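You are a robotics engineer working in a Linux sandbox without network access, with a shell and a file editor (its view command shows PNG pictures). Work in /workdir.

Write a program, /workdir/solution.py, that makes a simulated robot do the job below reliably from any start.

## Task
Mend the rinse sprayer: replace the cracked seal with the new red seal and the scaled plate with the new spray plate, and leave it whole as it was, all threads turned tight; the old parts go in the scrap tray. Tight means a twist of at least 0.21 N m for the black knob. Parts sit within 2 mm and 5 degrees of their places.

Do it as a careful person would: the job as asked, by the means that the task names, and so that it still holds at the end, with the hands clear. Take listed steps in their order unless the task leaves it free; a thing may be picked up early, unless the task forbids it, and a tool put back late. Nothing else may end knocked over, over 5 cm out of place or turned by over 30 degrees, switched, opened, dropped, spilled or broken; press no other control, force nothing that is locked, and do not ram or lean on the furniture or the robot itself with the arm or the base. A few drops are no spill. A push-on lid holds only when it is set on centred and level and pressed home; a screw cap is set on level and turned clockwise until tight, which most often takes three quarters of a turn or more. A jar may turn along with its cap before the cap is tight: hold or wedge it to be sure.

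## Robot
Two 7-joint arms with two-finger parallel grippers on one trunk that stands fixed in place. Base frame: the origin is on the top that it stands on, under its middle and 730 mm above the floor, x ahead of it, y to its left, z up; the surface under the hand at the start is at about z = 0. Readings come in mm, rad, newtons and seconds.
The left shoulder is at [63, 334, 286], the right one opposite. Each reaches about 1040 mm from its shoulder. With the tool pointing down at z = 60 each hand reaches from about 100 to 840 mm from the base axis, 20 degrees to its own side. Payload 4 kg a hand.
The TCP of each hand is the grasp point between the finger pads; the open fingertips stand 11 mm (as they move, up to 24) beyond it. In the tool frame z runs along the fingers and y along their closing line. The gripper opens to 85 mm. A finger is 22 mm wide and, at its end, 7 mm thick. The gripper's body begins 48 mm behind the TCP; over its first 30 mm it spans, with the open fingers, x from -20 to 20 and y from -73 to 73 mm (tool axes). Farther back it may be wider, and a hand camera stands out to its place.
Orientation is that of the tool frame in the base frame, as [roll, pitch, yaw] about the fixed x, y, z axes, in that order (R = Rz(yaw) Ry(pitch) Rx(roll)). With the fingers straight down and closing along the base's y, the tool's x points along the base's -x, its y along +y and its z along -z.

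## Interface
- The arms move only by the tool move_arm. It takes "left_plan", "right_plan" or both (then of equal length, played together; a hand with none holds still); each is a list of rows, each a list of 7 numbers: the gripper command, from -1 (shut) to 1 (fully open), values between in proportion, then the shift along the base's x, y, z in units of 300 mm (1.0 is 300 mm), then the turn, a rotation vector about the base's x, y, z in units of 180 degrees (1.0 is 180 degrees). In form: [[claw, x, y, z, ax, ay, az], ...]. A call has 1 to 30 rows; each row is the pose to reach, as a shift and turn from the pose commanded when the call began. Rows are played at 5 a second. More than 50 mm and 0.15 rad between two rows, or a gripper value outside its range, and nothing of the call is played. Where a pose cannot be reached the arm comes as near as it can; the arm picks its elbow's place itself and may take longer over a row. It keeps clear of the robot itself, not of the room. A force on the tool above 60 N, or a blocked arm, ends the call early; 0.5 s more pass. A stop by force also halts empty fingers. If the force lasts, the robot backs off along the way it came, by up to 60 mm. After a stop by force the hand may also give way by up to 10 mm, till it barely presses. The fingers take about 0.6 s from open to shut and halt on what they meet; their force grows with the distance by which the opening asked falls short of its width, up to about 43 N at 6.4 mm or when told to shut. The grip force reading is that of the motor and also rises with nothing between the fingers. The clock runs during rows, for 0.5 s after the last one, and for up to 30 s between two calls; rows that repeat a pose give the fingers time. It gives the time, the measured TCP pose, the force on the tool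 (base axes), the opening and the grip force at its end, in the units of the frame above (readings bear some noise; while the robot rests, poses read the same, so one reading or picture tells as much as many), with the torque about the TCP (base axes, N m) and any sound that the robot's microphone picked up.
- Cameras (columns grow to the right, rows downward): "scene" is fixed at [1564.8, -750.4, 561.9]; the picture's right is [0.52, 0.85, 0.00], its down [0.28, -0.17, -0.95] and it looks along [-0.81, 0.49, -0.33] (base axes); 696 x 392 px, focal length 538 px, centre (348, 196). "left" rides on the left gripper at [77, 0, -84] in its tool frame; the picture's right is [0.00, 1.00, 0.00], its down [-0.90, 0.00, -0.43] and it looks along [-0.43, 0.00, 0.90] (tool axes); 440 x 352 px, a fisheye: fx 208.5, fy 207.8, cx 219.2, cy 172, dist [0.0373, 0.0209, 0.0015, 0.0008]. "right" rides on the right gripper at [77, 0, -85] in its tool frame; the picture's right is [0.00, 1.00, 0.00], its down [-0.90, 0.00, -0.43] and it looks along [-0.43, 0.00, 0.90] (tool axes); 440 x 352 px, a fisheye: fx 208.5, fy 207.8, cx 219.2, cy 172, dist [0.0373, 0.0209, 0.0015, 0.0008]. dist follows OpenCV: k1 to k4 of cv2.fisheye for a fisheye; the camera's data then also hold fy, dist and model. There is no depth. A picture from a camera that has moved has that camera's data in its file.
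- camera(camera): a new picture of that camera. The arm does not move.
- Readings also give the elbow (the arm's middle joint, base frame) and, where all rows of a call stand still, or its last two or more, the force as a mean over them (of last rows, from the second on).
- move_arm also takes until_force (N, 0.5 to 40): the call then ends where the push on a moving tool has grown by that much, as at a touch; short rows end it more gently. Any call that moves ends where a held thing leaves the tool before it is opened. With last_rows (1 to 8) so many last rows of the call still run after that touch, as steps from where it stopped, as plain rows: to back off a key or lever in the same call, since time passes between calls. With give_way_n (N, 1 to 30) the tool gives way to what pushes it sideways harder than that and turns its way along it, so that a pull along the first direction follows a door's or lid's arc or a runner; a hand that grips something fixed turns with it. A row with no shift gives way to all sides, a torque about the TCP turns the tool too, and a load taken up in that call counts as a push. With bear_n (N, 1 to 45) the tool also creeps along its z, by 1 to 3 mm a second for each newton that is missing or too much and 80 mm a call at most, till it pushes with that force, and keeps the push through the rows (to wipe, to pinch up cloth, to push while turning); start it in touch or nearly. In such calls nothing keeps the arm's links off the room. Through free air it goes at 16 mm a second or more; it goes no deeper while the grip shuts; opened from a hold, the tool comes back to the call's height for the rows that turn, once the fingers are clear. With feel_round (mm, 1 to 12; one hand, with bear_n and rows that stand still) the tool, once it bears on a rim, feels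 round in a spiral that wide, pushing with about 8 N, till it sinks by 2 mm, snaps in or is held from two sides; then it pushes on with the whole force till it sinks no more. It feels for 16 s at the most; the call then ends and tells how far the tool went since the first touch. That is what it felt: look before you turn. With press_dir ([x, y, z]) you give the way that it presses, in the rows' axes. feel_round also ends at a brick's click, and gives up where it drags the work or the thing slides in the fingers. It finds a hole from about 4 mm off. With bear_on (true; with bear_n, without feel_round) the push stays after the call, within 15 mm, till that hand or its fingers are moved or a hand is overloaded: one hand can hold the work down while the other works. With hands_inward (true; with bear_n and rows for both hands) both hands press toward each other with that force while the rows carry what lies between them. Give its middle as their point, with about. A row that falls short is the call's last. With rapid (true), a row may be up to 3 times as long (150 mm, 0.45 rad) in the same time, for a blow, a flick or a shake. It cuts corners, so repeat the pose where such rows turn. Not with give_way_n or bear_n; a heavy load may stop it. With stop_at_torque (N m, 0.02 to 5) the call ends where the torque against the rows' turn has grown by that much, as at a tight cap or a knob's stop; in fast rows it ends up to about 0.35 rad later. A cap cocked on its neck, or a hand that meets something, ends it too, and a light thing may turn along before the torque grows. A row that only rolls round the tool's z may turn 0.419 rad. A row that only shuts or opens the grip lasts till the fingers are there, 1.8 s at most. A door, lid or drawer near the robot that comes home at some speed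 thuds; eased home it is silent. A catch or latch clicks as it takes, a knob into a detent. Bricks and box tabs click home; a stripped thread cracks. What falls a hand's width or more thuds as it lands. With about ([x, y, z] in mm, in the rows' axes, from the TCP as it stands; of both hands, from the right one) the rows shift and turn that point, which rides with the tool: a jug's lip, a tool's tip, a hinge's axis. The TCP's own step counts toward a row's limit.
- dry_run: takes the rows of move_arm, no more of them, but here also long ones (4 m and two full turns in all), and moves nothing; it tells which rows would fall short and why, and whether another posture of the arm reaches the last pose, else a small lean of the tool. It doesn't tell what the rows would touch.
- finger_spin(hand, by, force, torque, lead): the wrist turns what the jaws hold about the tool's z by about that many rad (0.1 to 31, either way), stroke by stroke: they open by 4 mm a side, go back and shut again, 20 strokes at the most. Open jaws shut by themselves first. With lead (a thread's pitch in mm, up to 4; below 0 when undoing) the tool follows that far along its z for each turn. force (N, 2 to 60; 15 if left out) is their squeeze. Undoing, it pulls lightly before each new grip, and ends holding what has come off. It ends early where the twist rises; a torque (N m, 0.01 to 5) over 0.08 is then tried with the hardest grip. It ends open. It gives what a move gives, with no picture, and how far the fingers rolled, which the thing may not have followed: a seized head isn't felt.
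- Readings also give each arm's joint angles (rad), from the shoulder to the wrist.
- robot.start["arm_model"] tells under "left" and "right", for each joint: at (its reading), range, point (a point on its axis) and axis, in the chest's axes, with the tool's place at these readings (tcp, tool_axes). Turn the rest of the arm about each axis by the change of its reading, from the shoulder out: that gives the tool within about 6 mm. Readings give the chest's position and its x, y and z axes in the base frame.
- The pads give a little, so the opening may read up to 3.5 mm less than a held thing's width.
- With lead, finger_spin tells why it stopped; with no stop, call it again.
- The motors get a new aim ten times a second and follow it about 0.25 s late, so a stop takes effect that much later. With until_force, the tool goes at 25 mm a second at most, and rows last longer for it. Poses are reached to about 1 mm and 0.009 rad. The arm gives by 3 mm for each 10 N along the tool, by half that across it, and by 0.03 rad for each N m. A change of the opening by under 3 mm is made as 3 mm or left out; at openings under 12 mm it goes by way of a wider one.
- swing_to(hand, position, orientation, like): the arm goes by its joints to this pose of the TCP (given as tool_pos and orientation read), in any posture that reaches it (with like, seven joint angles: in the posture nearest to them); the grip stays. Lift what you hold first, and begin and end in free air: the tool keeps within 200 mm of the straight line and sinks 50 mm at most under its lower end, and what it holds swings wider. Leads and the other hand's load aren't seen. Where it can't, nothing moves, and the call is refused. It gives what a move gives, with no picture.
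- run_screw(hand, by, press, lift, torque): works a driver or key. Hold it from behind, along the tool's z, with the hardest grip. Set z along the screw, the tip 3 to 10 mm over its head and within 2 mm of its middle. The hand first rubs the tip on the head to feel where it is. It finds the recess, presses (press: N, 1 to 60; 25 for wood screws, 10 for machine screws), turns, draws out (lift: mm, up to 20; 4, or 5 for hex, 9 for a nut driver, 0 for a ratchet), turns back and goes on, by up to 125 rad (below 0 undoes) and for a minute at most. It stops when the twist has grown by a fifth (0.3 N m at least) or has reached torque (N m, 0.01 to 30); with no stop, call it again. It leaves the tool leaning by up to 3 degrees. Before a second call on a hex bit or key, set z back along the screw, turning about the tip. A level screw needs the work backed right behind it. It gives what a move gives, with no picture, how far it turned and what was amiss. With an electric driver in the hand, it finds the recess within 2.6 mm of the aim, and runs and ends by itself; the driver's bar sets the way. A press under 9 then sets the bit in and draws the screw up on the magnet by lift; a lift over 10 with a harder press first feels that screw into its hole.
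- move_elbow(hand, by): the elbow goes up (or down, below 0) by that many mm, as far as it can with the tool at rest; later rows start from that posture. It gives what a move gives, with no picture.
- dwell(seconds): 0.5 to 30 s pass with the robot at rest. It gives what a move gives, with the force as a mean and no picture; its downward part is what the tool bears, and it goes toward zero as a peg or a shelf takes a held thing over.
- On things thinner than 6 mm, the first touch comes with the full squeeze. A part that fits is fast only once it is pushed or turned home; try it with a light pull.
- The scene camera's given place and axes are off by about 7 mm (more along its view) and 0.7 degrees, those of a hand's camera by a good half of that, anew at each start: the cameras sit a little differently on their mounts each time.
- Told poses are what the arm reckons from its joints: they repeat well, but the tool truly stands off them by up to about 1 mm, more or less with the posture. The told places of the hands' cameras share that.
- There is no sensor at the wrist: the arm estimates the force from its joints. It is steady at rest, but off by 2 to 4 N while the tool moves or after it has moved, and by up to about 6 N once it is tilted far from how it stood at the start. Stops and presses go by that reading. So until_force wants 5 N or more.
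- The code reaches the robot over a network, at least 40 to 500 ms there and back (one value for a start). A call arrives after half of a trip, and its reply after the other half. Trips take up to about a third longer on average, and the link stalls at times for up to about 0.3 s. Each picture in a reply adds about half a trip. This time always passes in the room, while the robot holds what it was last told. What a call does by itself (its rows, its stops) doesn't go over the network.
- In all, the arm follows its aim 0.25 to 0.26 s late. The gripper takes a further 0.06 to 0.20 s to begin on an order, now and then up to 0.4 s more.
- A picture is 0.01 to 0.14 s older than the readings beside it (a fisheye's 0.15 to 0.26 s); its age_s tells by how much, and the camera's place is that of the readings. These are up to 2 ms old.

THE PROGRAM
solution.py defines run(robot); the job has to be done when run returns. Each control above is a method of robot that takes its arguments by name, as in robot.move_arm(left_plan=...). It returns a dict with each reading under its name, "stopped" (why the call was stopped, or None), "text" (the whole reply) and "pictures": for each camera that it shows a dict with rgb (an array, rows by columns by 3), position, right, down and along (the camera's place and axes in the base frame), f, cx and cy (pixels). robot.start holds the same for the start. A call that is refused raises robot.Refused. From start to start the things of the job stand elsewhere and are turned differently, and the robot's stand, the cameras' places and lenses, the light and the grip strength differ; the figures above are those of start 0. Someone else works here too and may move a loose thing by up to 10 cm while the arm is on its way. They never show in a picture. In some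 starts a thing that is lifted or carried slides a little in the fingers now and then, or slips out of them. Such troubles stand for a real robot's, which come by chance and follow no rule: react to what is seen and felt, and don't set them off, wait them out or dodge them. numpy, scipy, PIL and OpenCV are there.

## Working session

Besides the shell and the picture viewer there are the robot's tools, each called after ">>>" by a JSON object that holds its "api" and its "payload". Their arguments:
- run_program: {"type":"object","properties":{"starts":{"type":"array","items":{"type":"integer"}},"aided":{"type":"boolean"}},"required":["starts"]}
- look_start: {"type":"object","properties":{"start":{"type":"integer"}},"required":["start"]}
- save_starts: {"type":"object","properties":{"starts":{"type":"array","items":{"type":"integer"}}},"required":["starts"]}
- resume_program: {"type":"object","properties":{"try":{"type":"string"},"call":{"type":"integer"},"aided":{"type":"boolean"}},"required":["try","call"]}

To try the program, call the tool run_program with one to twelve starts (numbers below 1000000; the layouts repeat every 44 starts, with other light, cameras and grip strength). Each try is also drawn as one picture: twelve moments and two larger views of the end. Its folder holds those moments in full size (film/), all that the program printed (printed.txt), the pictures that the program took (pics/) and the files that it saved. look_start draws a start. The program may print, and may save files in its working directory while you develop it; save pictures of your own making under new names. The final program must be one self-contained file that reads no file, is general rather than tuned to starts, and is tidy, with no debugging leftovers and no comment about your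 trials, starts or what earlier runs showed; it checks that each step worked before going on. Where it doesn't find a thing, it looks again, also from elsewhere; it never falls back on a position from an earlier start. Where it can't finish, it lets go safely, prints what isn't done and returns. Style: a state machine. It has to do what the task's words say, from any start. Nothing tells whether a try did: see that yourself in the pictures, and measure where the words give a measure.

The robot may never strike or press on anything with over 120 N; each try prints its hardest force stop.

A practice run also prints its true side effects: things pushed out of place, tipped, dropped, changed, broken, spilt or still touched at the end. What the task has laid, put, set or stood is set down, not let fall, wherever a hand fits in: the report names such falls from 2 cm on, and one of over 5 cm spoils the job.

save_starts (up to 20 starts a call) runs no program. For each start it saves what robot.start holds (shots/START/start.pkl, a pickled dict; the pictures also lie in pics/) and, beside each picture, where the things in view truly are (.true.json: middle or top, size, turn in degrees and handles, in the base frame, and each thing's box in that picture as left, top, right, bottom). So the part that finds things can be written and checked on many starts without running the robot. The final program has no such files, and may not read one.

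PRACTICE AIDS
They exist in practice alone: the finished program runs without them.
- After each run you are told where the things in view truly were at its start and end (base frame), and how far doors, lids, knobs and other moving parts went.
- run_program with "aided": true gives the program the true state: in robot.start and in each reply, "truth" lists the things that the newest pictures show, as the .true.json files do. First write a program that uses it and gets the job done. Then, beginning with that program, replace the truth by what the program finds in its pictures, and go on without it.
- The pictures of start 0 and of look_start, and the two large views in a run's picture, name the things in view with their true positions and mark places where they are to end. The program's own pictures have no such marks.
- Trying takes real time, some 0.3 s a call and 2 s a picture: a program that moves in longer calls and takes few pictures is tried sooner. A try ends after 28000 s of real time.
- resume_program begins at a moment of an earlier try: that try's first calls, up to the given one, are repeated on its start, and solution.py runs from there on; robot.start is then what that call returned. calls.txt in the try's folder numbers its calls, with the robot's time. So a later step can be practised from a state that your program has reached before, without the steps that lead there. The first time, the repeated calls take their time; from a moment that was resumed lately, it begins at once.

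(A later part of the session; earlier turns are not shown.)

View /workdir/v/a.png

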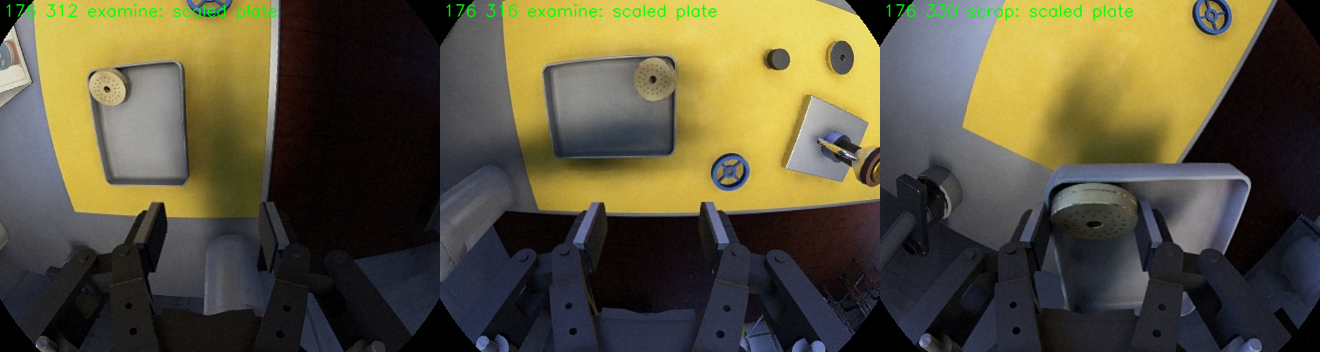

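```bash
cd /workdir; wc -l src/*.py; cat mk.sh; cat src/p1_head.py
```

```text
  154 src/p1_head.py
  295 src/p2_view.py
  155 src/p3_bench.py
  342 src/p4_arm.py
  526 src/p5_job.py
 1472 total
#!/bin/bash
cd /workdir; cat src/p[1-5]*.py > clean.py; if [ "$1" = final ]; then cp clean.py solution.py; else cat clean.py $@ spy.py > solution.py; fi
python3 -c "import ast;ast.parse(open('solution.py').read())"; python3 -m pyflakes clean.py 2>/dev/null; wc -l clean.py; awk 'length>120{print "long",FNR}' clean.py
"""Mends the rinse sprayer.

The knob is unscrewed, the guard ring, the scaled plate and the cracked seal are lifted off the stud,
the old parts are set in the scrap tray, and the new seal, the new plate, the ring and the knob go on
again. Everything is found in pictures just before it is touched, and every step is checked by
picture, grip or touch. Lengths are in mm and angles in rad, in the base frame.
"""
from collections import namedtuple
from dataclasses import astuple, dataclass, replace
from enum import Enum
from functools import partial
from itertools import product

import cv2
import numpy as np
from scipy.ndimage import black_tophat, map_coordinates
from scipy.optimize import least_squares
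from scipy.spatial.transform import Rotation

UP = np.array([0.0, 0.0, 1.0])
QUARTER = np.pi / 2


class Trouble(Exception):
    """A step did not work."""


def unit(angle):
    return np.stack([np.cos(angle), np.sin(angle)], -1)


def bearing(vector):
    return np.arctan2(vector[..., 1], vector[..., 0])


def wrap(angle, period=2 * np.pi):
    return (angle + period / 2) % period - period / 2


def norm(vector):
    return np.linalg.norm(vector, axis=-1)


def at_height(xy, z):
    xy = np.asarray(xy, float)
    return np.concatenate([xy, np.broadcast_to(z, xy.shape[:-1])[..., None]], -1)


def grid(centre, half, step):
    """A square of places round a centre; x runs along the columns."""
    span = step * np.arange(-np.ceil(half / step), np.ceil(half / step) + 1)
    return np.stack(np.meshgrid(centre[0] + span, centre[1] + span), -1)


@dataclass
class Box:
    """A rectangle that lies level."""
    centre: np.ndarray
    yaw: float
    size: tuple

    @property
    def axes(self):
        return unit(np.array([self.yaw, self.yaw + QUARTER]))

    def local(self, xy):
        return (xy - self.centre) @ self.axes.T

    def world(self, xy):
        return self.centre + np.asarray(xy) @ self.axes

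    def outside(self, xy):
        """Distance from the outline, negative within it."""
        over = np.abs(self.local(xy)) - np.array(self.size) / 2
        return norm(np.maximum(over, 0)) + np.minimum(over.max(-1), 0)


# ---------------------------------------------------------------- the things

BOARD_SIZE, BOARD_TOP, BOARD_RGB = (920, 350), 8, (185, 160, 75)
TRAY_SIZE, TRAY_FLOOR, TRAY_RIM = (170, 130), 12, 33
FOOT_SIZE, FOOT_TOP = (150, 120), 22
STUD_TOP = 161
BOSS_RADIUS = 17    # the seal sits round it
PITCH = 1.25        # of the knob's thread
THREAD = 7.5        # how far the knob travels on it
TIGHT = 0.35        # N m; well over the 0.21 asked, as the arm only estimates the twist
RING_LEAD = 0.024   # how far the ring is turned back as the fingers let it go and the knob comes tight
ANY = (-9, 9)       # a colour range


@dataclass(frozen=True)
class Grip:
    """How the fingers take a part."""
    tips: float       # height of the fingertips over its underside
    opening: float    # of the fingers as they come
    squeeze: float    # the opening asked to hold it
    release: float    # the opening that lets it go
    width: tuple      # range of the opening read while it is held
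    aside: float = 0  # of its middle from the TCP, along the closing line


@dataclass(frozen=True)
class Part:
    """A round part."""
    name: str
    radius: float
    height: float
    seat: float      # height of its underside on the sprayer
    face: tuple      # radii between which its colour shows from above
    colour: tuple    # ranges of red over green, green over blue and brightness
    grip: Grip
    hub: float = 0   # height that a finger meets at its axis, where only that tells its two sides apart
    neck: float = 0  # height of a narrower foot

    @property
    def middle(self):
        """The height of the middle of its widest stretch."""
        return (self.neck + self.height) / 2

    @property
    def drums(self):
        """Radius, bottom and top of the cylinders whose outlines show: head and neck, or body and upper face."""
        if self.neck:
            return (self.radius, self.neck, self.height), (0.6 * self.radius, 0, self.neck)
        return (self.radius, 0, self.height), (self.radius, self.height, self.height)

    def depth(self, tilt):
        """How far its lowest point lies under its middle at a tilt."""
        return np.max([(self.middle - z) * np.cos(tilt) + radius * np.abs(np.sin(tilt))
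                       for radius, *ends in self.drums for z in ends], 0)

    def looks(self, colour):
        low, high = np.transpose(self.colour)
        return np.all((low < colour) & (colour < high), -1)


PLATE_GRIP = Grip(tips=2, opening=64, squeeze=0, release=58, width=(48, 55))
RING_ACROSS = Grip(tips=2, opening=72, squeeze=44, release=66, width=(41, 62))  # for any way that the ring lies

KNOB = Part("black knob", 13.3, 25, 140, (0.5, 3), ((-0.08, 0.08), (-0.17, 0.15), (-1, 0.8)),
            Grip(tips=12, opening=44, squeeze=0, release=44, width=(24, 31)), neck=10)
RING = Part("blue guard ring", 29.3, 12, 135, (24.5, 28), ((-1, -0.02), (-1, -0.13), (-1, 0.95)),
            Grip(tips=5.5, opening=17, squeeze=0, release=13.5, width=(5, 11.5), aside=25.1), hub=5)
OLD_PLATE = Part("scaled plate", 26, 12, 123, (19, 24), ((-1, 0.08), (0.015, 0.18), (0.6, 9)), PLATE_GRIP)
OLD_SEAL = Part("cracked seal", 26, 10, 113, (19, 24), ((0.055, 0.2), (-1, 0.15), (-1, 0.62)),
                Grip(tips=0, opening=64, squeeze=30, release=58, width=(31.2, 55)))
NEW_SEAL = Part("red seal", 26, 10, 113, (19, 24), ((0.2, 1), ANY, ANY),
                Grip(tips=1.5, opening=64, squeeze=44, release=58, width=(42, 55)))
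NEW_PLATE = Part("spray plate", 26, 12, 123, (19, 24), ((-0.2, 0.055), (-1, 0.035), ANY), PLATE_GRIP, hub=12)

# How a loose part lies: the tilt of its axis, and the direction that its top leans to unless it lies flat.
Lie = namedtuple("Lie", "tilt towards")
UPRIGHT, UPSIDE_DOWN = Lie(0.0, None), Lie(np.pi, None)
```

```bash
cd /workdir; cat src/p4_arm.py
```

```text
# ---------------------------------------------------------------- moving

SAFE = 205                          # height of the TCP at which a held part clears the sprayer
OVER_LEAFLET = 320                  # and the leaflet
CAMERA = np.array([77.0, 0, -84])   # in the tool frame
WRIST = 309.5                       # behind the TCP
UPPER_ARM, FOREARM = 421, 314
MOST_BEND = 1.96                    # of the wrist
NEAREST_LOOK = 250                  # ahead of the trunk
MOST_TURN = 2.2                     # of the heading, from the arm's own direction
LEANS = (0, 0.17, 0.3, 0.42, 0.55, 0.68, -0.17, -0.35, -0.5, -0.62)
STEEP = 0.7                         # a lean that the hand can't take on the bench
ELBOW_UP = [0, 0.3, 0, 1.4, 0, 1.4, 0]


@dataclass
class Pose:
    """A pose of the TCP, or an array of them. The camera side faces the heading, and the fingers lean towards it."""
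    place: np.ndarray
    heading: float
    lean: float = 0.0
    roll: float = 0.0  # about the heading, instead of a lean

    @property
    def axes(self):
        ahead = at_height(unit(self.heading), 0)
        up = np.cos(self.roll) * UP + np.sin(self.roll) * np.cross(ahead, UP)
        cos, sin = np.cos(self.lean)[..., None], np.sin(self.lean)[..., None]
        x, z = cos * ahead + sin * up, sin * ahead - cos * up
        return np.stack([x, np.cross(z, x), z], -2)

    @property
    def rotation(self):
        return Rotation.from_matrix(self.axes.T)

    @property
    def wrist(self):
        return self.place - WRIST * self.axes[..., 2, :]

    def raised(self, by):
        return replace(self, place=self.place + by * UP)

    def backed(self, by):
        return replace(self, place=self.place - by * self.axes[2])

    def at_least(self, z):
        return self.raised(max(0, z - self.place[2]))

    def towards(self, other, share):
        return Pose(*(mine + share * (theirs - mine) for mine, theirs in zip(astuple(self), astuple(other))))


def fingertips(opening):
    """How far the fingertips stand beyond the TCP."""
    return np.interp(opening, [0, 28, 50, 58, 85], [24, 23.5, 21, 19.3, 10.8])


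@dataclass
class Hold:
    """A part in the fingers. They take it at the lean taken_at, and it is level at the lean level_at."""
    part: Part
    grip: Grip
    taken_at: float = 0.0
    level_at: float = 0.0
    shift: float = 0.0  # of the fingers from its middle, along the heading
    sure: bool = True   # it lay level and right way up

    @property
    def true(self):
        return self.sure and self.taken_at == self.shift == 0

    @property
    def offset(self):
        """The part's middle in the tool frame."""
        cos, sin = np.cos(self.taken_at), np.sin(self.taken_at)
        ahead, up = 11 * sin + self.shift, self.grip.tips + 11 * abs(sin) - self.part.middle
        return np.array([-ahead * cos - up * sin, self.grip.aside,
                         up * cos - ahead * sin + fingertips(self.grip.width[0])])

    def around(self, pose):
        """A pose, shifted so that the part's middle takes the TCP's place."""
        return replace(pose, place=pose.place - self.offset @ pose.axes)

    def pose(self, centre, heading, lean=0.0, tilt=0.0):
        """The pose that has the part rest on centre with a tilt."""
        return self.around(Pose(centre + self.part.depth(tilt) * UP, heading, lean + np.zeros_like(heading)))


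def hand_spheres(grip, opening):
    """Middles (tool frame) and radii of spheres that cover the hand at an opening; the fingertips' come first."""
    half, tip = opening / 2, fingertips(grip.width[0])
    pairs = [(7, half + 3.5, tip - 4, 4), (-7, half + 3.5, tip - 4, 4), (7, half + 4, tip - 16, 4.5),
             (-7, half + 4, tip - 16, 4.5), (0, half + 7, -15, 13), (0, min(half + 25, 56), -38, 16), (0, 53, -65, 23)]
    spheres = [(x, side * y, z, radius) for x, y, z, radius in pairs for side in (-1, 1)]
    spheres += [(0, 0, -65, 23), (40, 0, -95, 25), (*CAMERA, 28), (0, 0, -120, 44)]
    spheres += [(0, 0, z, 48) for z in (-165, -210, -260, -WRIST)]
    return np.array(spheres)[:, :3], np.array(spheres)[:, 3]


class Arm:
    """One arm with its gripper and camera."""

    def __init__(self, robot, side, bench):
        self.robot, self.side, self.bench = robot, side, bench
        self.sign = 1 if side == "left" else -1
        self.shoulder = np.array([60.0, 330 * self.sign, 286])
        self.mount = np.zeros(6)
        self.opening = 85
        self.hold = None
        self.parked = False
        self.note(robot.start)

    def read(self, name):
        return self.reply[f"{self.side}_{name}"]

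    def held_middle(self):
        return self.pose.place + self.hold.offset @ self.pose.axes

    def azimuth(self, xy):
        return bearing(xy[..., :2] - self.shoulder[:2])

    def distance(self, xy):
        return norm(xy[..., :2] - self.shoulder[:2])

    def note(self, reply, goal=None):
        """Takes in a reply and tells whether the goal was reached. Rows count from aim, the commanded pose."""
        self.reply = reply
        place, rotation = np.array(self.read("tool_pos"), float), Rotation.from_euler("xyz", self.read("orientation"))
        x, y, _ = rotation.as_matrix().T
        about = self.azimuth(place) - self.sign * self.read("joint angles")[6]
        heading = about + wrap(bearing(x + np.cross(UP, y)) - about)
        self.pose = Pose(place, heading, np.arcsin(x[2]), round(-np.arcsin(y[2]), 1))
        played = goal is not None and not reply["stopped"] and not any("out of reach" in key for key in reply)
        self.aim, self.aim_rotation = (goal, goal.rotation) if played else (self.pose, rotation)
        return played and norm(goal.place - place) < 4

    def play(self, poses, **options):
        """Plays poses as rows; tells whether the last was reached."""
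        rows = [[self.opening / 42.5 - 1, *(pose.place - self.aim.place) / 300,
                 *(pose.rotation * self.aim_rotation.inv()).as_rotvec() / np.pi] for pose in poses]
        reply = self.robot.move_arm(**{f"{self.side}_plan": np.array(rows).tolist()}, **options)
        return self.note(reply, None if "bear_n" in options else poses[-1])

    def trim(self):
        """In free air the tool stands where it is commanded to, so the aim is drawn towards the reading."""
        turn = Rotation.from_euler("xyz", self.read("orientation")) * self.aim_rotation.inv()
        self.aim_rotation = Rotation.from_rotvec(0.6 * turn.as_rotvec()) * self.aim_rotation
        self.aim = replace(self.aim, place=self.aim.towards(self.pose, 0.6).place)

    def holds(self):
        """Whether the fingers still have their part. A grip that feels faint is read twice."""
        if self.read("gripper_force") < 1:
            self.play([self.aim])
        narrowest, widest = self.hold.grip.width
        return self.read("gripper_force") > 0.8 and narrowest <= self.read("grip_width") <= widest

    def check_hold(self):
        if self.hold and not self.holds():
            raise Trouble(f"the {self.hold.part.name} is not in the fingers")

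    def move(self, goal):
        """Goes along a straight line through free air, easing in and out."""
        self.parked = False
        for _ in range(6):
            start, pace = self.aim, 20 if self.hold else 30
            turn = np.hypot(goal.heading - start.heading, goal.lean - start.lean) + abs(goal.roll - start.roll)
            rows = max(norm(goal.place - start.place) / pace, turn / 0.09, 2)
            share = 1 / np.ceil(rows / 28)
            steps = np.linspace(0, 1, int(np.ceil(rows * share)) + 1)[1:]
            poses = [start.towards(goal, share * step ** 2 * (3 - 2 * step)) for step in steps]
            reached = self.play(poses + poses[-1:])
            self.trim()
            if reached and share == 1:
                return
            if not reached:
                self.check_hold()
                if self.reply["stopped"] and "left the tool" not in self.reply["stopped"]:
                    raise Trouble(f"the {self.side} arm was stopped: {self.reply['stopped']}")
        raise Trouble(f"the {self.side} arm falls short of its goal")

    def feel(self, goal, force, pace):
        """Creeps towards a goal by pace mm a row; tells whether it met that much force on the way."""
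        for _ in range(8):
            start = self.aim
            rows = max(int(np.ceil(norm(goal.place - start.place) / pace)), 1)
            poses = [start.towards(goal, row / rows) for row in range(1, min(rows, 30) + 1)]
            reached = self.play(poses, until_force=force)
            if reached and rows <= 30:
                return False
            if "left the tool" in (self.reply["stopped"] or ""):
                self.check_hold()
            elif not reached:
                break
        if norm(self.aim.place - self.pose.place) > 2:
            self.play([replace(self.aim, place=self.pose.place)])
        return True

    def spin(self, by, **options):
        """Turns the knob stroke by stroke; returns how far down its thread that takes it."""
        reply = self.robot.finger_spin(hand=self.side, by=by, force=40, lead=float(np.sign(by) * PITCH), **options)
        self.note(reply)
        self.opening = KNOB.grip.squeeze if self.read("grip_width") < KNOB.grip.width[1] else KNOB.grip.release
        return reply["fingers rolled"] * PITCH / (2 * np.pi)

    def set_fingers(self, opening):
        self.opening = opening
        self.play([self.aim] * 2)

    def close_on(self, hold):
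        self.set_fingers(hold.grip.squeeze)
        if not hold.grip.width[0] <= self.read("grip_width") <= hold.grip.width[1]:
            self.set_fingers(hold.grip.release)
            raise Trouble(f"the fingers did not close on the {hold.part.name}")
        self.hold = hold

    def let_go(self):
        release, self.hold = self.hold.grip.release, None
        self.set_fingers(release)

    def look(self):
        return View(self.robot.camera(camera=self.side)["pictures"][self.side], self.mount)

    def within_reach(self, pose):
        """The pose, shifted along the arm's direction as far as the elbow and the wrist need."""
        span = pose.wrist - self.shoulder
        way, shifts = unit(bearing(span)), np.arange(-500, 200, 2)
        outs = norm(span[:2]) + shifts
        lengths = np.hypot(outs, span[2]) + 1e-6
        cosines = (FOREARM ** 2 + lengths ** 2 - UPPER_ARM ** 2) / (2 * FOREARM * lengths)
        slopes = np.arctan2(span[2], outs) - np.arccos(np.clip(cosines, -1, 1))
        forearms = at_height(np.cos(slopes)[:, None] * way, np.sin(slopes))
        costs = 1000 * ((outs < 200) | (lengths > 700)) + 400 * (forearms @ pose.axes[2] < np.cos(MOST_BEND))
        return replace(pose, place=pose.place + at_height(shifts[(costs + np.abs(shifts)).argmin()] * way, 0))

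    def safe(self, pose):
        """The height above a pose at which the hand and what it holds are clear of everything."""
        by_leaflet = self.bench.leaflet_side and self.bench.past_edge(pose.place[:2]) > 60
        return OVER_LEAFLET if by_leaflet else SAFE + 25 * bool(self.hold and not self.hold.true)

    def rise(self, z=0):
        """Goes up to the safe height and, upright, on to a greater one."""
        if self.aim.place[2] < SAFE - 70:
            self.move(self.aim.raised(35))
        if self.aim.place[2] < self.safe(self.aim) - 12:
            self.move(self.within_reach(self.aim.at_least(self.safe(self.aim))))
        if self.aim.place[2] < z - 12:
            self.move(self.within_reach(Pose(self.aim.place, self.aim.heading).at_least(z)))

    def go_over(self, pose):
        """Goes to a pose, or to the safe height above it, over everything on the bench."""
        self.rise(self.safe(pose))
        joints = self.read("joint angles")
        if np.abs(joints[:3]).max() > 1.5 or joints[5] < 0:
            self.park()
        above = pose.at_least(self.safe(pose))
        across, way = above.at_least(self.safe(self.aim)), []
        if max(abs(pose.lean), abs(self.aim.lean)) * abs(pose.heading - self.aim.heading) > 0.25:
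            way = [replace(self.aim, lean=0.0), replace(across, lean=0.0)]
        elif across.place[2] > above.place[2]:
            way = [across]
        for goal in (*way, above):
            self.move(self.within_reach(goal))

    def look_down(self, xy, z=SAFE, turn=0.0, behind=0):
        """Takes a picture from straight above a place, or as near to that as the arm comes."""
        xy = np.array([max(xy[0], NEAREST_LOOK), xy[1]])
        pose = Pose(at_height(xy, z), self.azimuth(xy) + turn, np.clip((self.distance(xy) - 740) / 250, 0, 0.4))
        self.go_over(replace(pose, place=pose.place - at_height(((CAMERA + (behind, 0, 0)) @ pose.axes)[:2], 0)))
        return self.look()

    def park(self):
        """Takes the hand away from the bench, and the elbow back up wherever it has drifted."""
        if self.parked:
            return
        place = np.array([300.0, 430 * self.sign, 400])
        pose = Pose(place, self.azimuth(place))
        self.rise(place[2])
        try:
            self.note(self.robot.swing_to(hand=self.side, position=place.tolist(),
                                          orientation=pose.rotation.as_euler("xyz").tolist(), like=ELBOW_UP))
        except self.robot.Refused:
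            self.move(pose)
        self.parked = True


def strain(arm, part, poses, spheres, floor):
    """What it costs an array of poses in room, reach, lean and turn; infinite where they can't be had."""
    middles, radii = spheres
    points = poses.place[..., None, :] + middles @ poses.axes
    room = (arm.bench.room(points, floor, part) - radii).min(-1)
    room = np.minimum(room, 2 * (points[..., 2] - radii - floor)[..., 8:].min(-1))
    span, turn = norm(poses.wrist - arm.shoulder), np.abs(poses.heading - arm.azimuth(poses.place))
    cost = (8 * np.maximum(6 - room, 0) + 0.6 * np.maximum(20 - room, 0)
            + 0.8 * np.maximum(span - 685, 0) + 0.8 * np.maximum(310 - span, 0)
            + 12 * (poses.lean != 0) + 25 * np.abs(poses.lean) + 2 * turn)
    return np.where((room < 0.5) | (span > 710) | (span < 270) | (turn > MOST_TURN + 0.1), np.inf, cost)


def cheapest(options, part):
    cost, *option = min(options, key=lambda option: option[0])
    if cost == np.inf:
        raise Trouble(f"the hand has no room or reach for the {part.name}")
    return option


def plan_taking(arm, part, centre, grip, lie=UPRIGHT, spokes=None):
    """The best hold on a lying part, and the pose to take it. A tilted part is best taken by its level diameter."""
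    headings = arm.azimuth(centre) + np.linspace(-MOST_TURN, MOST_TURN, 29)
    tilts, skews = np.full_like(headings, lie.tilt), 0
    if lie.towards is not None:
        headings = np.concatenate([headings, headings + wrap(lie.towards - headings, np.pi)])
        tilts, skews = lie.tilt * np.cos(headings - lie.towards), np.abs(np.sin(headings - lie.towards))
    elif spokes is not None:
        headings += wrap(spokes + QUARTER / 2 - headings, QUARTER)
    floor = max(centre[2], arm.bench.level(part, centre[:2], 12))
    options = []
    for lean, shift in product(LEANS, (0,) if grip.aside or not grip.opening else (0, -7, 7)):
        hold = Hold(part, grip, lean, shift=shift)
        poses = hold.pose(centre, headings, lean)
        hard_to_right = np.maximum(np.abs(lean + tilts) - 0.65, 0)
        costs = strain(arm, part, poses, hand_spheres(grip, grip.opening), floor)
        costs += 120 * hard_to_right + 400 * skews * np.sin(lie.tilt) + 4 * abs(shift)
        way = costs.argmin()
        options.append((costs[way], replace(hold, level_at=lean + tilts[way]), hold.pose(centre, headings[way], lean)))
    return cheapest(options, part)


def plan_resting(arm, centres, costs):
    """The pose that rests the held part, as level as may be, on the best of some places, and that place."""
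    hold = arm.hold
    headings = arm.azimuth(centres)[:, None] + np.linspace(-MOST_TURN, MOST_TURN, 29)
    options = []
    for lean in (*LEANS, np.clip(hold.level_at, min(LEANS), max(LEANS))):
        tilt = hold.level_at - lean
        poses = hold.pose(centres[:, None], headings, lean, tilt)
        total = strain(arm, hold.part, poses, hand_spheres(hold.grip, hold.grip.release), centres[0, 2])
        total += costs[:, None] + (200 if abs(hold.level_at) > STEEP else 60) * abs(tilt)
        place, way = np.unravel_index(total.argmin(), total.shape)
        options.append((total[place, way], hold.pose(centres[place], headings[place, way], lean, tilt), centres[place]))
    return cheapest(options, hold.part)
```

```bash
cd /workdir; cat src/p5_job.py
```

```text
# ---------------------------------------------------------------- the job

State = Enum("State", "SURVEY CALIBRATE UNSCREW LIFT_OFF FETCH SET_ASIDE SCRAP FIT TIGHTEN INSPECT "
                      "SEARCH EXAMINE DRAG TURN_OVER")

STEPS = [(State.SURVEY, None), (State.CALIBRATE, None),
         (State.SET_ASIDE, KNOB), (State.SET_ASIDE, RING), (State.SCRAP, OLD_PLATE), (State.SCRAP, OLD_SEAL),
         (State.FIT, NEW_SEAL), (State.FIT, NEW_PLATE), (State.FIT, RING), (State.FIT, KNOB),
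         (State.TIGHTEN, KNOB), (State.INSPECT, None)]
MOST_STATES = 80
MEETING = np.array([470.0, 0, 400])  # the hands meet over the middle of the board, near this place


def describe(state, part):
    return state.name.lower().replace("_", " ") + (f": {part.name}" if part else "")


class Job:
    """The state machine. Each state is a method of the same name, which raises Trouble if its check fails."""

    def __init__(self, robot):
        self.robot = robot
        self.bench = Bench()
        self.arms = [Arm(robot, side, self.bench) for side in ("left", "right")]
        self.workers = self.arms    # those whose cameras can be trusted
        self.arm = self.arms[0]     # the one at work
        self.steps = list(STEPS)
        self.on_stud = {OLD_SEAL, OLD_PLATE, RING, KNOB}
        self.knob_gap = 0.0         # of the knob on the stud, from its seat
        self.lost = {}              # part: the place where it was last known to be
        self.unsure = set()         # parts that fell, or may not be level and right way up for another reason
        self.lie = None             # of the unsure part that has just been examined
        self.misses = 0             # tries in a row that did not get the fingers on it

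    def run(self):
        for _ in range(MOST_STATES):
            step, part = self.steps[0]
            state = self.next_state(step, part)
            print(describe(state, part))
            try:
                getattr(self, state.name.lower())(part)
                if state is step:
                    self.steps.pop(0)
                    self.misses = 0
            except (Trouble, self.robot.Refused) as trouble:
                print(f"  {trouble}")
                self.recover()
                if self.misses > 1:
                    self.unsure.add(part)
            if not self.steps:
                break
        self.leave()

    def next_state(self, step, part):
        """The step itself, or the state that has to come before it."""
        if step not in (State.SET_ASIDE, State.SCRAP, State.FIT):
            return step
        if self.arm.hold:
            fit_to_go = self.arm.hold.true if step is State.FIT else abs(self.arm.hold.level_at) < STEEP
            return step if fit_to_go else State.SET_ASIDE
        if part in self.on_stud:
            return State.UNSCREW if part is KNOB else State.LIFT_OFF
        if part in self.lost:
            return State.SEARCH
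        if part in self.unsure and not self.lie:
            return State.EXAMINE
        if self.lie is UPSIDE_DOWN and part is not KNOB:
            return State.TURN_OVER
        if part in self.unsure:
            return State.DRAG if self.misses % 2 and self.bench.lying[part][2] < 60 else State.FETCH
        return step if step is State.SCRAP and self.bench.in_tray(part) else State.FETCH

    def recover(self):
        """Notes a part that is gone, and brings the hand up."""
        arm = self.arm
        try:
            if arm.hold and not arm.holds():
                self.lose(arm.hold.part, arm.pose.place)
                arm.let_go()
            arm.rise()
        except (Trouble, self.robot.Refused) as trouble:
            print(f"  {trouble}")

    def leave(self):
        """Sets down what is still held, takes the hands away and tells what is left undone."""
        for _ in range(3):
            try:
                if self.arm.hold:
                    self.set_aside(self.arm.hold.part)
                self.arm.park()
                break
            except (Trouble, self.robot.Refused) as trouble:
                print(f"  {trouble}")
                self.recover()
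        print("Not done: " + "; ".join(describe(*step) for step in self.steps) if self.steps
              else "The sprayer is mended.")

    # ---- what the states share

    def lose(self, part, place):
        self.on_stud.discard(part)
        self.bench.lying.pop(part, None)
        self.lost[part], self.misses = place[:2], 0
        self.unsure.add(part)

    def nearest(self, *places):
        """The arm that serves some places best; one that has to reach past the leaflet counts as farther."""
        return min(self.workers, key=lambda arm: max(arm.distance(place) for place in places)
                   + 90 * (self.bench.past_edge(arm.shoulder[:2]) > 0))

    def take_arm(self, *places):
        """Gives the work to the nearest arm, unless the one at work holds something."""
        arm = self.arm if self.arm.hold else self.nearest(*places)
        if arm is not self.arm:
            self.arm.park()
            self.arm = arm
        return arm

    def look_across(self, place, way, z, behind=0):
        """Takes a picture from above a place, with a direction running across its width."""
        return self.arm.look_down(place, z, wrap(way + QUARTER - self.arm.azimuth(place), np.pi), behind)

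    def look_at(self, name, locate, find):
        """Looks straight down on a thing, from elsewhere if it isn't seen, and again if it has been moved."""
        for z, turn in ((SAFE, 0), (SAFE, 0), (300, 0.8), (SAFE, 0), (300, -0.8), (SAFE, 0)):
            place = locate()
            view = self.arm.look_down(place, z, turn)
            if find(view, place) and norm(locate() - place) < 15 and z == SAFE:
                return view
        raise Trouble(f"the {name} is not seen")

    def look_at_sprayer(self):
        bench = self.bench
        return self.look_at("sprayer", lambda: bench.foot.centre, lambda view, near: bench.find_foot(view, near, 130))

    def look_at_tray(self):
        bench = self.bench
        return self.look_at("tray", lambda: bench.tray.centre, lambda view, near: bench.find_tray(view, near, 130))

    def look_at_part(self, part):
        bench = self.bench
        try:
            return self.look_at(part.name, lambda: bench.lying[part][:2],
                                lambda view, near: bench.find_part(view, part, near, 130))
        except Trouble:
            self.lose(part, bench.lying[part])
            raise

    def look_at_stud(self, part):
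        """Sees that a part is the uppermost on the stud; returns how far it is shifted and turned from its seat."""
        bench, view = self.bench, self.look_at_sprayer()
        askew = bench.find_on_stud(view, part)
        if askew is None:
            self.lose(part, bench.foot.centre)
            raise Trouble(f"the {part.name} is not on the stud")
        return askew, self.spokes(view, bench.seat(part)) if part is RING else 0.0

    def look_in_tray(self, part):
        """Sees that a part lies in the tray."""
        bench = self.bench
        self.take_arm(bench.tray.centre)
        if not bench.find_part(self.look_at_tray(), part, bench.tray.centre, 110):
            self.look_at_part(part)
        if not bench.in_tray(part):
            raise Trouble(f"the {part.name} is not in the tray")

    def spokes(self, view, centre):
        """How far the guard ring, near centre, is turned from standing square with the sprayer's foot."""
        centre = at_height(fit_part(view, RING, centre).centre, centre[2])
        return wrap(spoke_yaw(view, centre) - self.bench.foot.yaw, QUARTER)

    def pose_at_seat(self, part, spokes=0.0):
        """The pose that has a part on its seat; the ring is held between two spokes."""
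        foot = self.bench.foot
        heading = self.arm.azimuth(foot.centre)
        if part is RING:
            heading += wrap(foot.yaw + spokes + QUARTER / 2 - heading, QUARTER)
        return Hold(part, part.grip).pose(self.bench.seat(part), heading).raised(self.knob_gap * (part is KNOB))

    def reach_round(self, part, pose):
        """Lowers the open fingers round a part on the stud; between ring and stud they have little room."""
        arm, bench = self.arm, self.bench
        arm.opening = part.grip.release if part is RING else part.grip.opening
        pose = replace(pose, place=pose.place - 0.6 * (part is RING) * pose.axes[1])
        arm.go_over(pose)
        if arm.feel(pose, force=8, pace=3):
            raise Trouble(f"the fingers met something above the {part.name}")
        view = arm.look()
        foot = fit_box(view, -view.yellow, bench.foot, FOOT_TOP, 6, 9)
        if foot.support < 0.25 or norm(foot.centre - bench.foot.centre) > 4:
            raise Trouble("the sprayer has been moved")

    def lift(self, part):
        """Draws the held part off the stud."""
        arm = self.arm
        if arm.feel(arm.aim.at_least(SAFE), force=14, pace=2.5):
            arm.let_go()
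            raise Trouble(f"the {part.name} is caught on the stud")
        arm.check_hold()
        self.on_stud.discard(part)

    def turn_knob(self, way, **options):
        """Turns the knob by a few strokes, from the height that has the fingers on its head and off the ring."""
        arm = self.arm
        if arm.opening != KNOB.grip.squeeze:
            arm.move(arm.aim.raised(self.pose_at_seat(KNOB).place[2] - arm.aim.place[2]))
        travel = arm.spin(9 * way, **options)
        self.knob_gap = float(np.clip(self.knob_gap - travel, 0, THREAD))
        return travel

    def touch(self, part, centre):
        """Sets the shut fingertips on a lying part, over centre; returns the height at which they meet it."""
        arm = self.arm
        _, pose = plan_taking(arm, part, centre, Grip(part.height, 0, 0, 0, (0, 0)))
        arm.opening = 0
        arm.go_over(pose)
        arm.move(pose.raised(30))
        arm.feel(pose.raised(-part.height - 4), force=6, pace=1.2)
        return part.height + arm.pose.place[2] - pose.place[2]

    def set_down(self, centres, costs):
        """Rests the held part on the best of some places."""
        arm, part = self.arm, self.arm.hold.part
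        if not len(centres):
            raise Trouble(f"no free place is seen for the {part.name}")
        pose, centre = plan_resting(arm, centres, costs)
        arm.go_over(pose)
        arm.move(pose.raised(35))
        arm.check_hold()
        if arm.feel(pose.raised(16), force=6, pace=3):
            raise Trouble(f"something is in the way of the {part.name}")
        arm.feel(pose.raised(-8), force=6, pace=1.2)
        arm.let_go()
        self.bench.lying[part] = centre

    # ---- the states

    def survey(self, _):
        """Finds the board, and on it the sprayer, the tray and the new parts."""
        bench, robot = self.bench, self.robot
        views = [View(picture) for picture in robot.start["pictures"].values()]
        for arm in self.arms:
            arm.park()
        if not bench.find_board(views):
            views.append(View(robot.camera(camera="scene")["pictures"]["scene"]))
            for arm in self.arms:
                views.append(arm.look_down(np.array([520, 100 * arm.sign]), 400))
                arm.park()
            if not bench.find_board(views):
                raise Trouble("the board is not seen")
        bench.foot, bench.tray, bench.lying = None, None, {}
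        for along in (0, -250, 250):
            place = bench.board.world((along, 0))
            self.take_arm(place)
            view = self.look_across(place, bench.board.yaw, 350, behind=-50)
            if along == 0:
                bench.fit_board(view)
            if (bench.foot or bench.find_sprayer(view)) and (bench.tray or bench.find_tray(view, place, 700)):
                if all([part in bench.lying or bench.find_part(view, part, bench.board.centre, 480)
                        for part in (NEW_SEAL, NEW_PLATE)]):
                    return
        raise Trouble("the sprayer, the tray or a new part is not seen")

    def calibrate(self, _):
        """Learns how the camera of each arm that is needed sits on its hand."""
        bench = self.bench
        self.workers = self.arms
        ends = [bench.foot.centre, bench.tray.centre, *bench.lying.values()]
        needed = {self.nearest(bench.foot.centre, end) for end in ends}
        for arm in sorted(needed, key=lambda arm: (arm is not self.arm, arm.side)):
            self.workers = [arm]
            self.take_arm(bench.foot.centre)
            self.look_at_sprayer()
            views = [arm.look_down(bench.foot.centre, z, turn, behind) for z, turn, behind in
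                     ((195, 1.6, 0), (195, 0.6, -77), (310, 0, -60), (270, -0.6, 0), (195, -1.6, 0))]
            mount, misfit = find_mount(views, bench.foot)
            if misfit > 0.9:
                raise Trouble(f"the {arm.side} camera's pictures of the sprayer don't agree")
            arm.mount = mount
        self.workers = [arm for arm in self.arms if arm in needed]

    def unscrew(self, knob):
        """Turns the knob until it is free, and lifts it off."""
        arm = self.take_arm(self.bench.foot.centre)
        self.look_at_stud(knob)
        self.reach_round(knob, self.pose_at_seat(knob))
        for _ in range(8):
            self.turn_knob(-1)
            if arm.opening == knob.grip.squeeze:
                self.knob_gap, arm.hold = THREAD, Hold(knob, knob.grip)
                self.lift(knob)
                return
        raise Trouble("the knob does not come off")

    def lift_off(self, part):
        """Takes the uppermost part off the stud; one that lies askew is taken by its level diameter."""
        bench = self.bench
        self.take_arm(bench.foot.centre, *[bench.tray.centre] * (self.steps[0][0] is State.SCRAP))
        askew, spokes = self.look_at_stud(part)
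        pose = self.pose_at_seat(part, spokes)
        if norm(askew) > 2.5:
            pose = Pose(pose.place + askew, pose.heading + wrap(bearing(askew) - pose.heading, np.pi))
            self.unsure.add(part)
        self.reach_round(part, pose)
        self.arm.close_on(Hold(part, part.grip, sure=part not in self.unsure))
        self.lift(part)

    def search(self, part):
        """Looks for a lost part on the stud, round its last place and all along the board."""
        bench = self.bench
        self.take_arm(bench.foot.centre)
        view = self.look_at_sprayer()
        if all(other.seat < part.seat for other in self.on_stud) and bench.find_on_stud(view, part) is not None:
            self.on_stud.add(part)
            self.unsure.discard(part)
            del self.lost[part]
            return
        places = [self.lost[part]] + [bench.board.world((along, across)) for along, across in
                                      ((-100, 90), (-330, 0), (-100, -90), (100, -90), (330, 0), (100, 90))]
        for place in places:
            view = self.take_arm(place).look_down(place, 250)
            if bench.find_part(view, part, place, 300) or bench.find_fallen(view, part):
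                del self.lost[part]
                return
        bench.ruled_out.clear()
        raise Trouble(f"the {part.name} is not found")

    def examine(self, part):
        """Learns how an unsure part lies: its tilt from four pictures and, where it lies free, its side by touch."""
        bench = self.bench
        near = bench.lying[part]
        arm = self.take_arm(near)
        front = bench.board.yaw - bench.leaflet_side * QUARTER
        views = [self.look_across(near[:2] + far * unit(front + turn), front + turn, SAFE)
                 for far, turn in ((160, QUARTER), (140, 0), (160, -QUARTER), (0, -QUARTER))]
        if bench.tray.outside(near[:2]) < 100:
            bench.find_tray(views[-1], bench.tray.centre, 130)
        middle, lie = fit_lie(views, part, near, partial(bench.level, part))
        if self.misses > 4 and self.steps[0][0] is State.SCRAP and bench.in_tray(part):
            self.unsure.discard(part)
            return
        if not lie or self.misses > 4:
            bench.ruled_out.append(near[:2])
            self.lose(part, near)
            raise Trouble(f"the {part.name} is not where it seemed to be")
        centre = bench.lying[part] = middle - (part.middle + 3 * np.sin(lie.tilt)) * UP
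        lies_free = (bench.room(centre, BOARD_TOP, part) > part.radius + 15 and abs(arm.distance(centre) - 475) < 190
                     and bench.board.outside(centre[:2]) < -part.radius)
        if lie is not UPRIGHT or not lies_free:
            self.lie = lie
            return
        centre[2] = BOARD_TOP
        if part.hub and abs(self.touch(part, centre) - part.hub) > 3.5:
            self.lie = UPSIDE_DOWN
        else:
            self.unsure.discard(part)
        arm.rise()

    def drag(self, part):
        """Draws a part that the fingers don't get round towards more room, with their tips on its face."""
        bench, arm, centre = self.bench, self.arm, self.bench.lying[part]
        lie, self.lie = self.lie, None
        self.misses += 1
        ways = at_height(unit(np.radians(range(0, 360, 10))), 0)
        paths = at_height(centre[:2], 0) + np.arange(5, 50, 5)[:, None, None] * ways
        room = bench.room(paths, bench.level(part, centre[:2]), part)
        way = ways[np.minimum(room, 20 - bench.board.outside(paths[..., :2])).sum(0).argmax()]
        self.touch(part, centre + np.mean(part.face) * np.cos(lie.tilt) * way * (part is not KNOB))
        arm.play([replace(arm.aim, place=arm.aim.place + far * way) for far in range(0, 36, 3)],
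                 bear_n=6, press_dir=[0, 0, -1])
        bench.lying[part] = centre + 30 * way
        arm.rise()

    def fetch(self, part):
        """Picks up a loose part."""
        bench, scrapping = self.bench, self.steps[0][0] is State.SCRAP
        lie, self.lie = self.lie, None
        grip, spokes = RING_ACROSS if part is RING and lie else part.grip, None
        if lie:
            arm = self.arm
        else:
            arm = self.take_arm(bench.lying[part], (bench.tray if scrapping else bench.foot).centre)
            view = self.look_at_part(part)
            spokes = spoke_yaw(view, bench.lying[part]) if part is RING else None
        centre = bench.lying[part]
        self.misses += 1
        hold, pose = plan_taking(arm, part, centre, grip, lie or UPRIGHT, spokes)
        arm.opening = grip.opening
        arm.go_over(pose)
        arm.move(pose.raised(35))
        if arm.feel(pose, force=7, pace=2.5) and not (lie and arm.pose.place[2] < pose.place[2] + 7):
            raise Trouble(f"the fingers met something above the {part.name}")
        if not lie:
            places = grid(centre, 60, 2)
            score = circles(arm.look(), places, centre[2] + part.height, part.radius)
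            if score[norm(places - centre[:2]) < 4.5].max() < max(0.85 * score.max(), 0.4):
                raise Trouble(f"the {part.name} is not between the fingers")
        arm.close_on(replace(hold, sure=part not in self.unsure))
        self.misses = 0
        del bench.lying[part]
        arm.rise()
        arm.check_hold()

    def turn_over(self, part):
        """Picks up a disc that lies upside down, and has the other hand take it from the opposite side, crosswise."""
        self.lie = UPRIGHT  # to the fingers it is the same either way up
        self.fetch(part)
        giver, board = self.arm, self.bench.board
        if giver.hold.taken_at:
            raise Trouble(f"the {part.name} is held at a slant")
        taker = idle = self.arms[1 - self.arms.index(giver)]
        hold = replace(giver.hold, shift=0)
        middle = at_height(board.world(board.local(MEETING[:2]) * (1, 0)), MEETING[2])
        giver.go_over(Pose(middle, -giver.sign * QUARTER, lean=QUARTER))
        taking = hold.around(Pose(giver.held_middle(), 0.0, roll=-taker.sign * QUARTER))
        try:
            taker.opening = 85
            taker.move(taking.backed(70))
            if taker.feel(taking, force=8, pace=3):
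                raise Trouble(f"the other hand met the {part.name}")
            giver.check_hold()
            taker.close_on(hold)
            self.arm, idle, giver.hold = taker, giver, None
            giver.set_fingers(85)
        finally:
            idle.move(idle.aim.backed(90))
            idle.park()
        taker.check_hold()

    def set_aside(self, part):
        """Sets the held part down on a patch of the board that is seen to be bare, and sees it lie there."""
        places, costs = self.bench.patches(part)
        costs += 0.01 * self.arm.distance(places) + np.maximum(np.abs(self.arm.distance(places) - 475) - 165, 0)
        view = self.arm.look_down(places[costs.argmin()], SAFE + 25)
        patch = grid((0, 0), part.radius + 18, 5).reshape(-1, 2)
        patch = patch[norm(patch) < part.radius + 18]
        bare = (view.sample(view.board, places[:, None] + patch, BOARD_TOP) > 0).mean(1) > 0.98
        self.set_down(at_height(places[bare], BOARD_TOP), costs[bare])
        if part not in self.unsure:
            self.look_at_part(part)

    def scrap(self, part):
        """Sets an old part down in the tray, and sees it there."""
        bench = self.bench
        if self.arm.hold:
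            view = self.look_at_tray()
            if part is OLD_SEAL:
                bench.find_part(view, OLD_PLATE, bench.tray.centre, 110)
            slots = grid((0, 0), 54, 6).reshape(-1, 2)
            places = bench.tray.world(slots)
            room = bench.room(at_height(places, TRAY_FLOOR), TRAY_FLOOR, part) - part.radius
            free = (room > 4) & (bench.tray.outside(places) < 0)
            costs = 2 * np.maximum(10 - room, 0)
            if part is OLD_PLATE:
                costs -= np.abs(slots) @ (0.4, 0.9)  # a corner, which leaves room for the seal
            self.set_down(at_height(places[free], TRAY_FLOOR), costs[free])
            self.unsure.discard(part)
        self.look_in_tray(part)

    def fit(self, part):
        """Lowers the held part over the stud, on to its seat or, the knob, on to its thread."""
        bench, arm = self.bench, self.arm
        view = self.look_at_sprayer()
        turned = 0.0  # in the fingers
        if part is RING:
            held = arm.held_middle() - part.middle * UP
            turned = wrap(self.spokes(view, held) + bench.foot.yaw + QUARTER / 2 - arm.pose.heading, QUARTER)
        seated = self.pose_at_seat(part, RING_LEAD - turned)
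        arm.go_over(seated)
        arm.move(seated.raised(STUD_TOP + 8 - part.seat - THREAD * (part is KNOB)))
        arm.check_hold()
        for _ in range(3):
            arm.feel(arm.aim.raised(seated.place[2] - 5 - arm.aim.place[2]), force=6, pace=1.5)
            if arm.pose.place[2] < seated.place[2] + 5:
                break
            arm.play([arm.aim] * 3, bear_n=6 if part is RING else 10, feel_round=3 if part is RING else 4)
        if arm.pose.place[2] > seated.place[2] + 5:
            self.unsure.add(part)
            arm.hold.sure = False
            raise Trouble(f"the {part.name} does not go on the stud")
        arm.check_hold()
        if part in (NEW_SEAL, NEW_PLATE):
            arm.feel(arm.aim.raised(-8), force=12, pace=1)
        self.on_stud.add(part)
        if part is KNOB:
            arm.hold = None
            return
        arm.let_go()
        askew, spokes = self.look_at_stud(part)
        if norm(askew) > 3.5 or abs(spokes) > np.radians(3):
            raise Trouble(f"the {part.name} does not sit true")

    def tighten(self, knob):
        """Screws the knob down until it takes the twist and turns no further."""
        arm = self.arm
        if arm.opening != knob.grip.squeeze:
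            self.look_at_sprayer()
            self.reach_round(knob, self.pose_at_seat(knob))
        for _ in range(10):
            travel = self.turn_knob(1, torque=TIGHT)
            if travel < 0.1 and "torque" in (arm.reply["stopped"] or ""):
                if self.knob_gap < 1.7:
                    return
                break
        self.steps.insert(0, (State.FIT, knob))
        raise Trouble("the knob does not come tight on its seat")

    def inspect(self, _):
        """Sees that the sprayer is whole and the old parts are still in the tray."""
        bench = self.bench
        view = self.look_at_sprayer()
        if not view.shows(KNOB, bench.seat(KNOB)) or abs(self.spokes(view, bench.seat(RING))) > np.radians(4.2):
            self.steps[:0] = [(State.SET_ASIDE, KNOB), (State.FIT, RING), (State.FIT, KNOB), (State.TIGHTEN, KNOB)]
            raise Trouble("the knob or the ring is out of place")
        for part in (OLD_PLATE, OLD_SEAL):
            try:
                self.look_in_tray(part)
            except Trouble:
                self.steps.insert(0, (State.SCRAP, part))
                raise


def run(robot):
    Job(robot).run()
```

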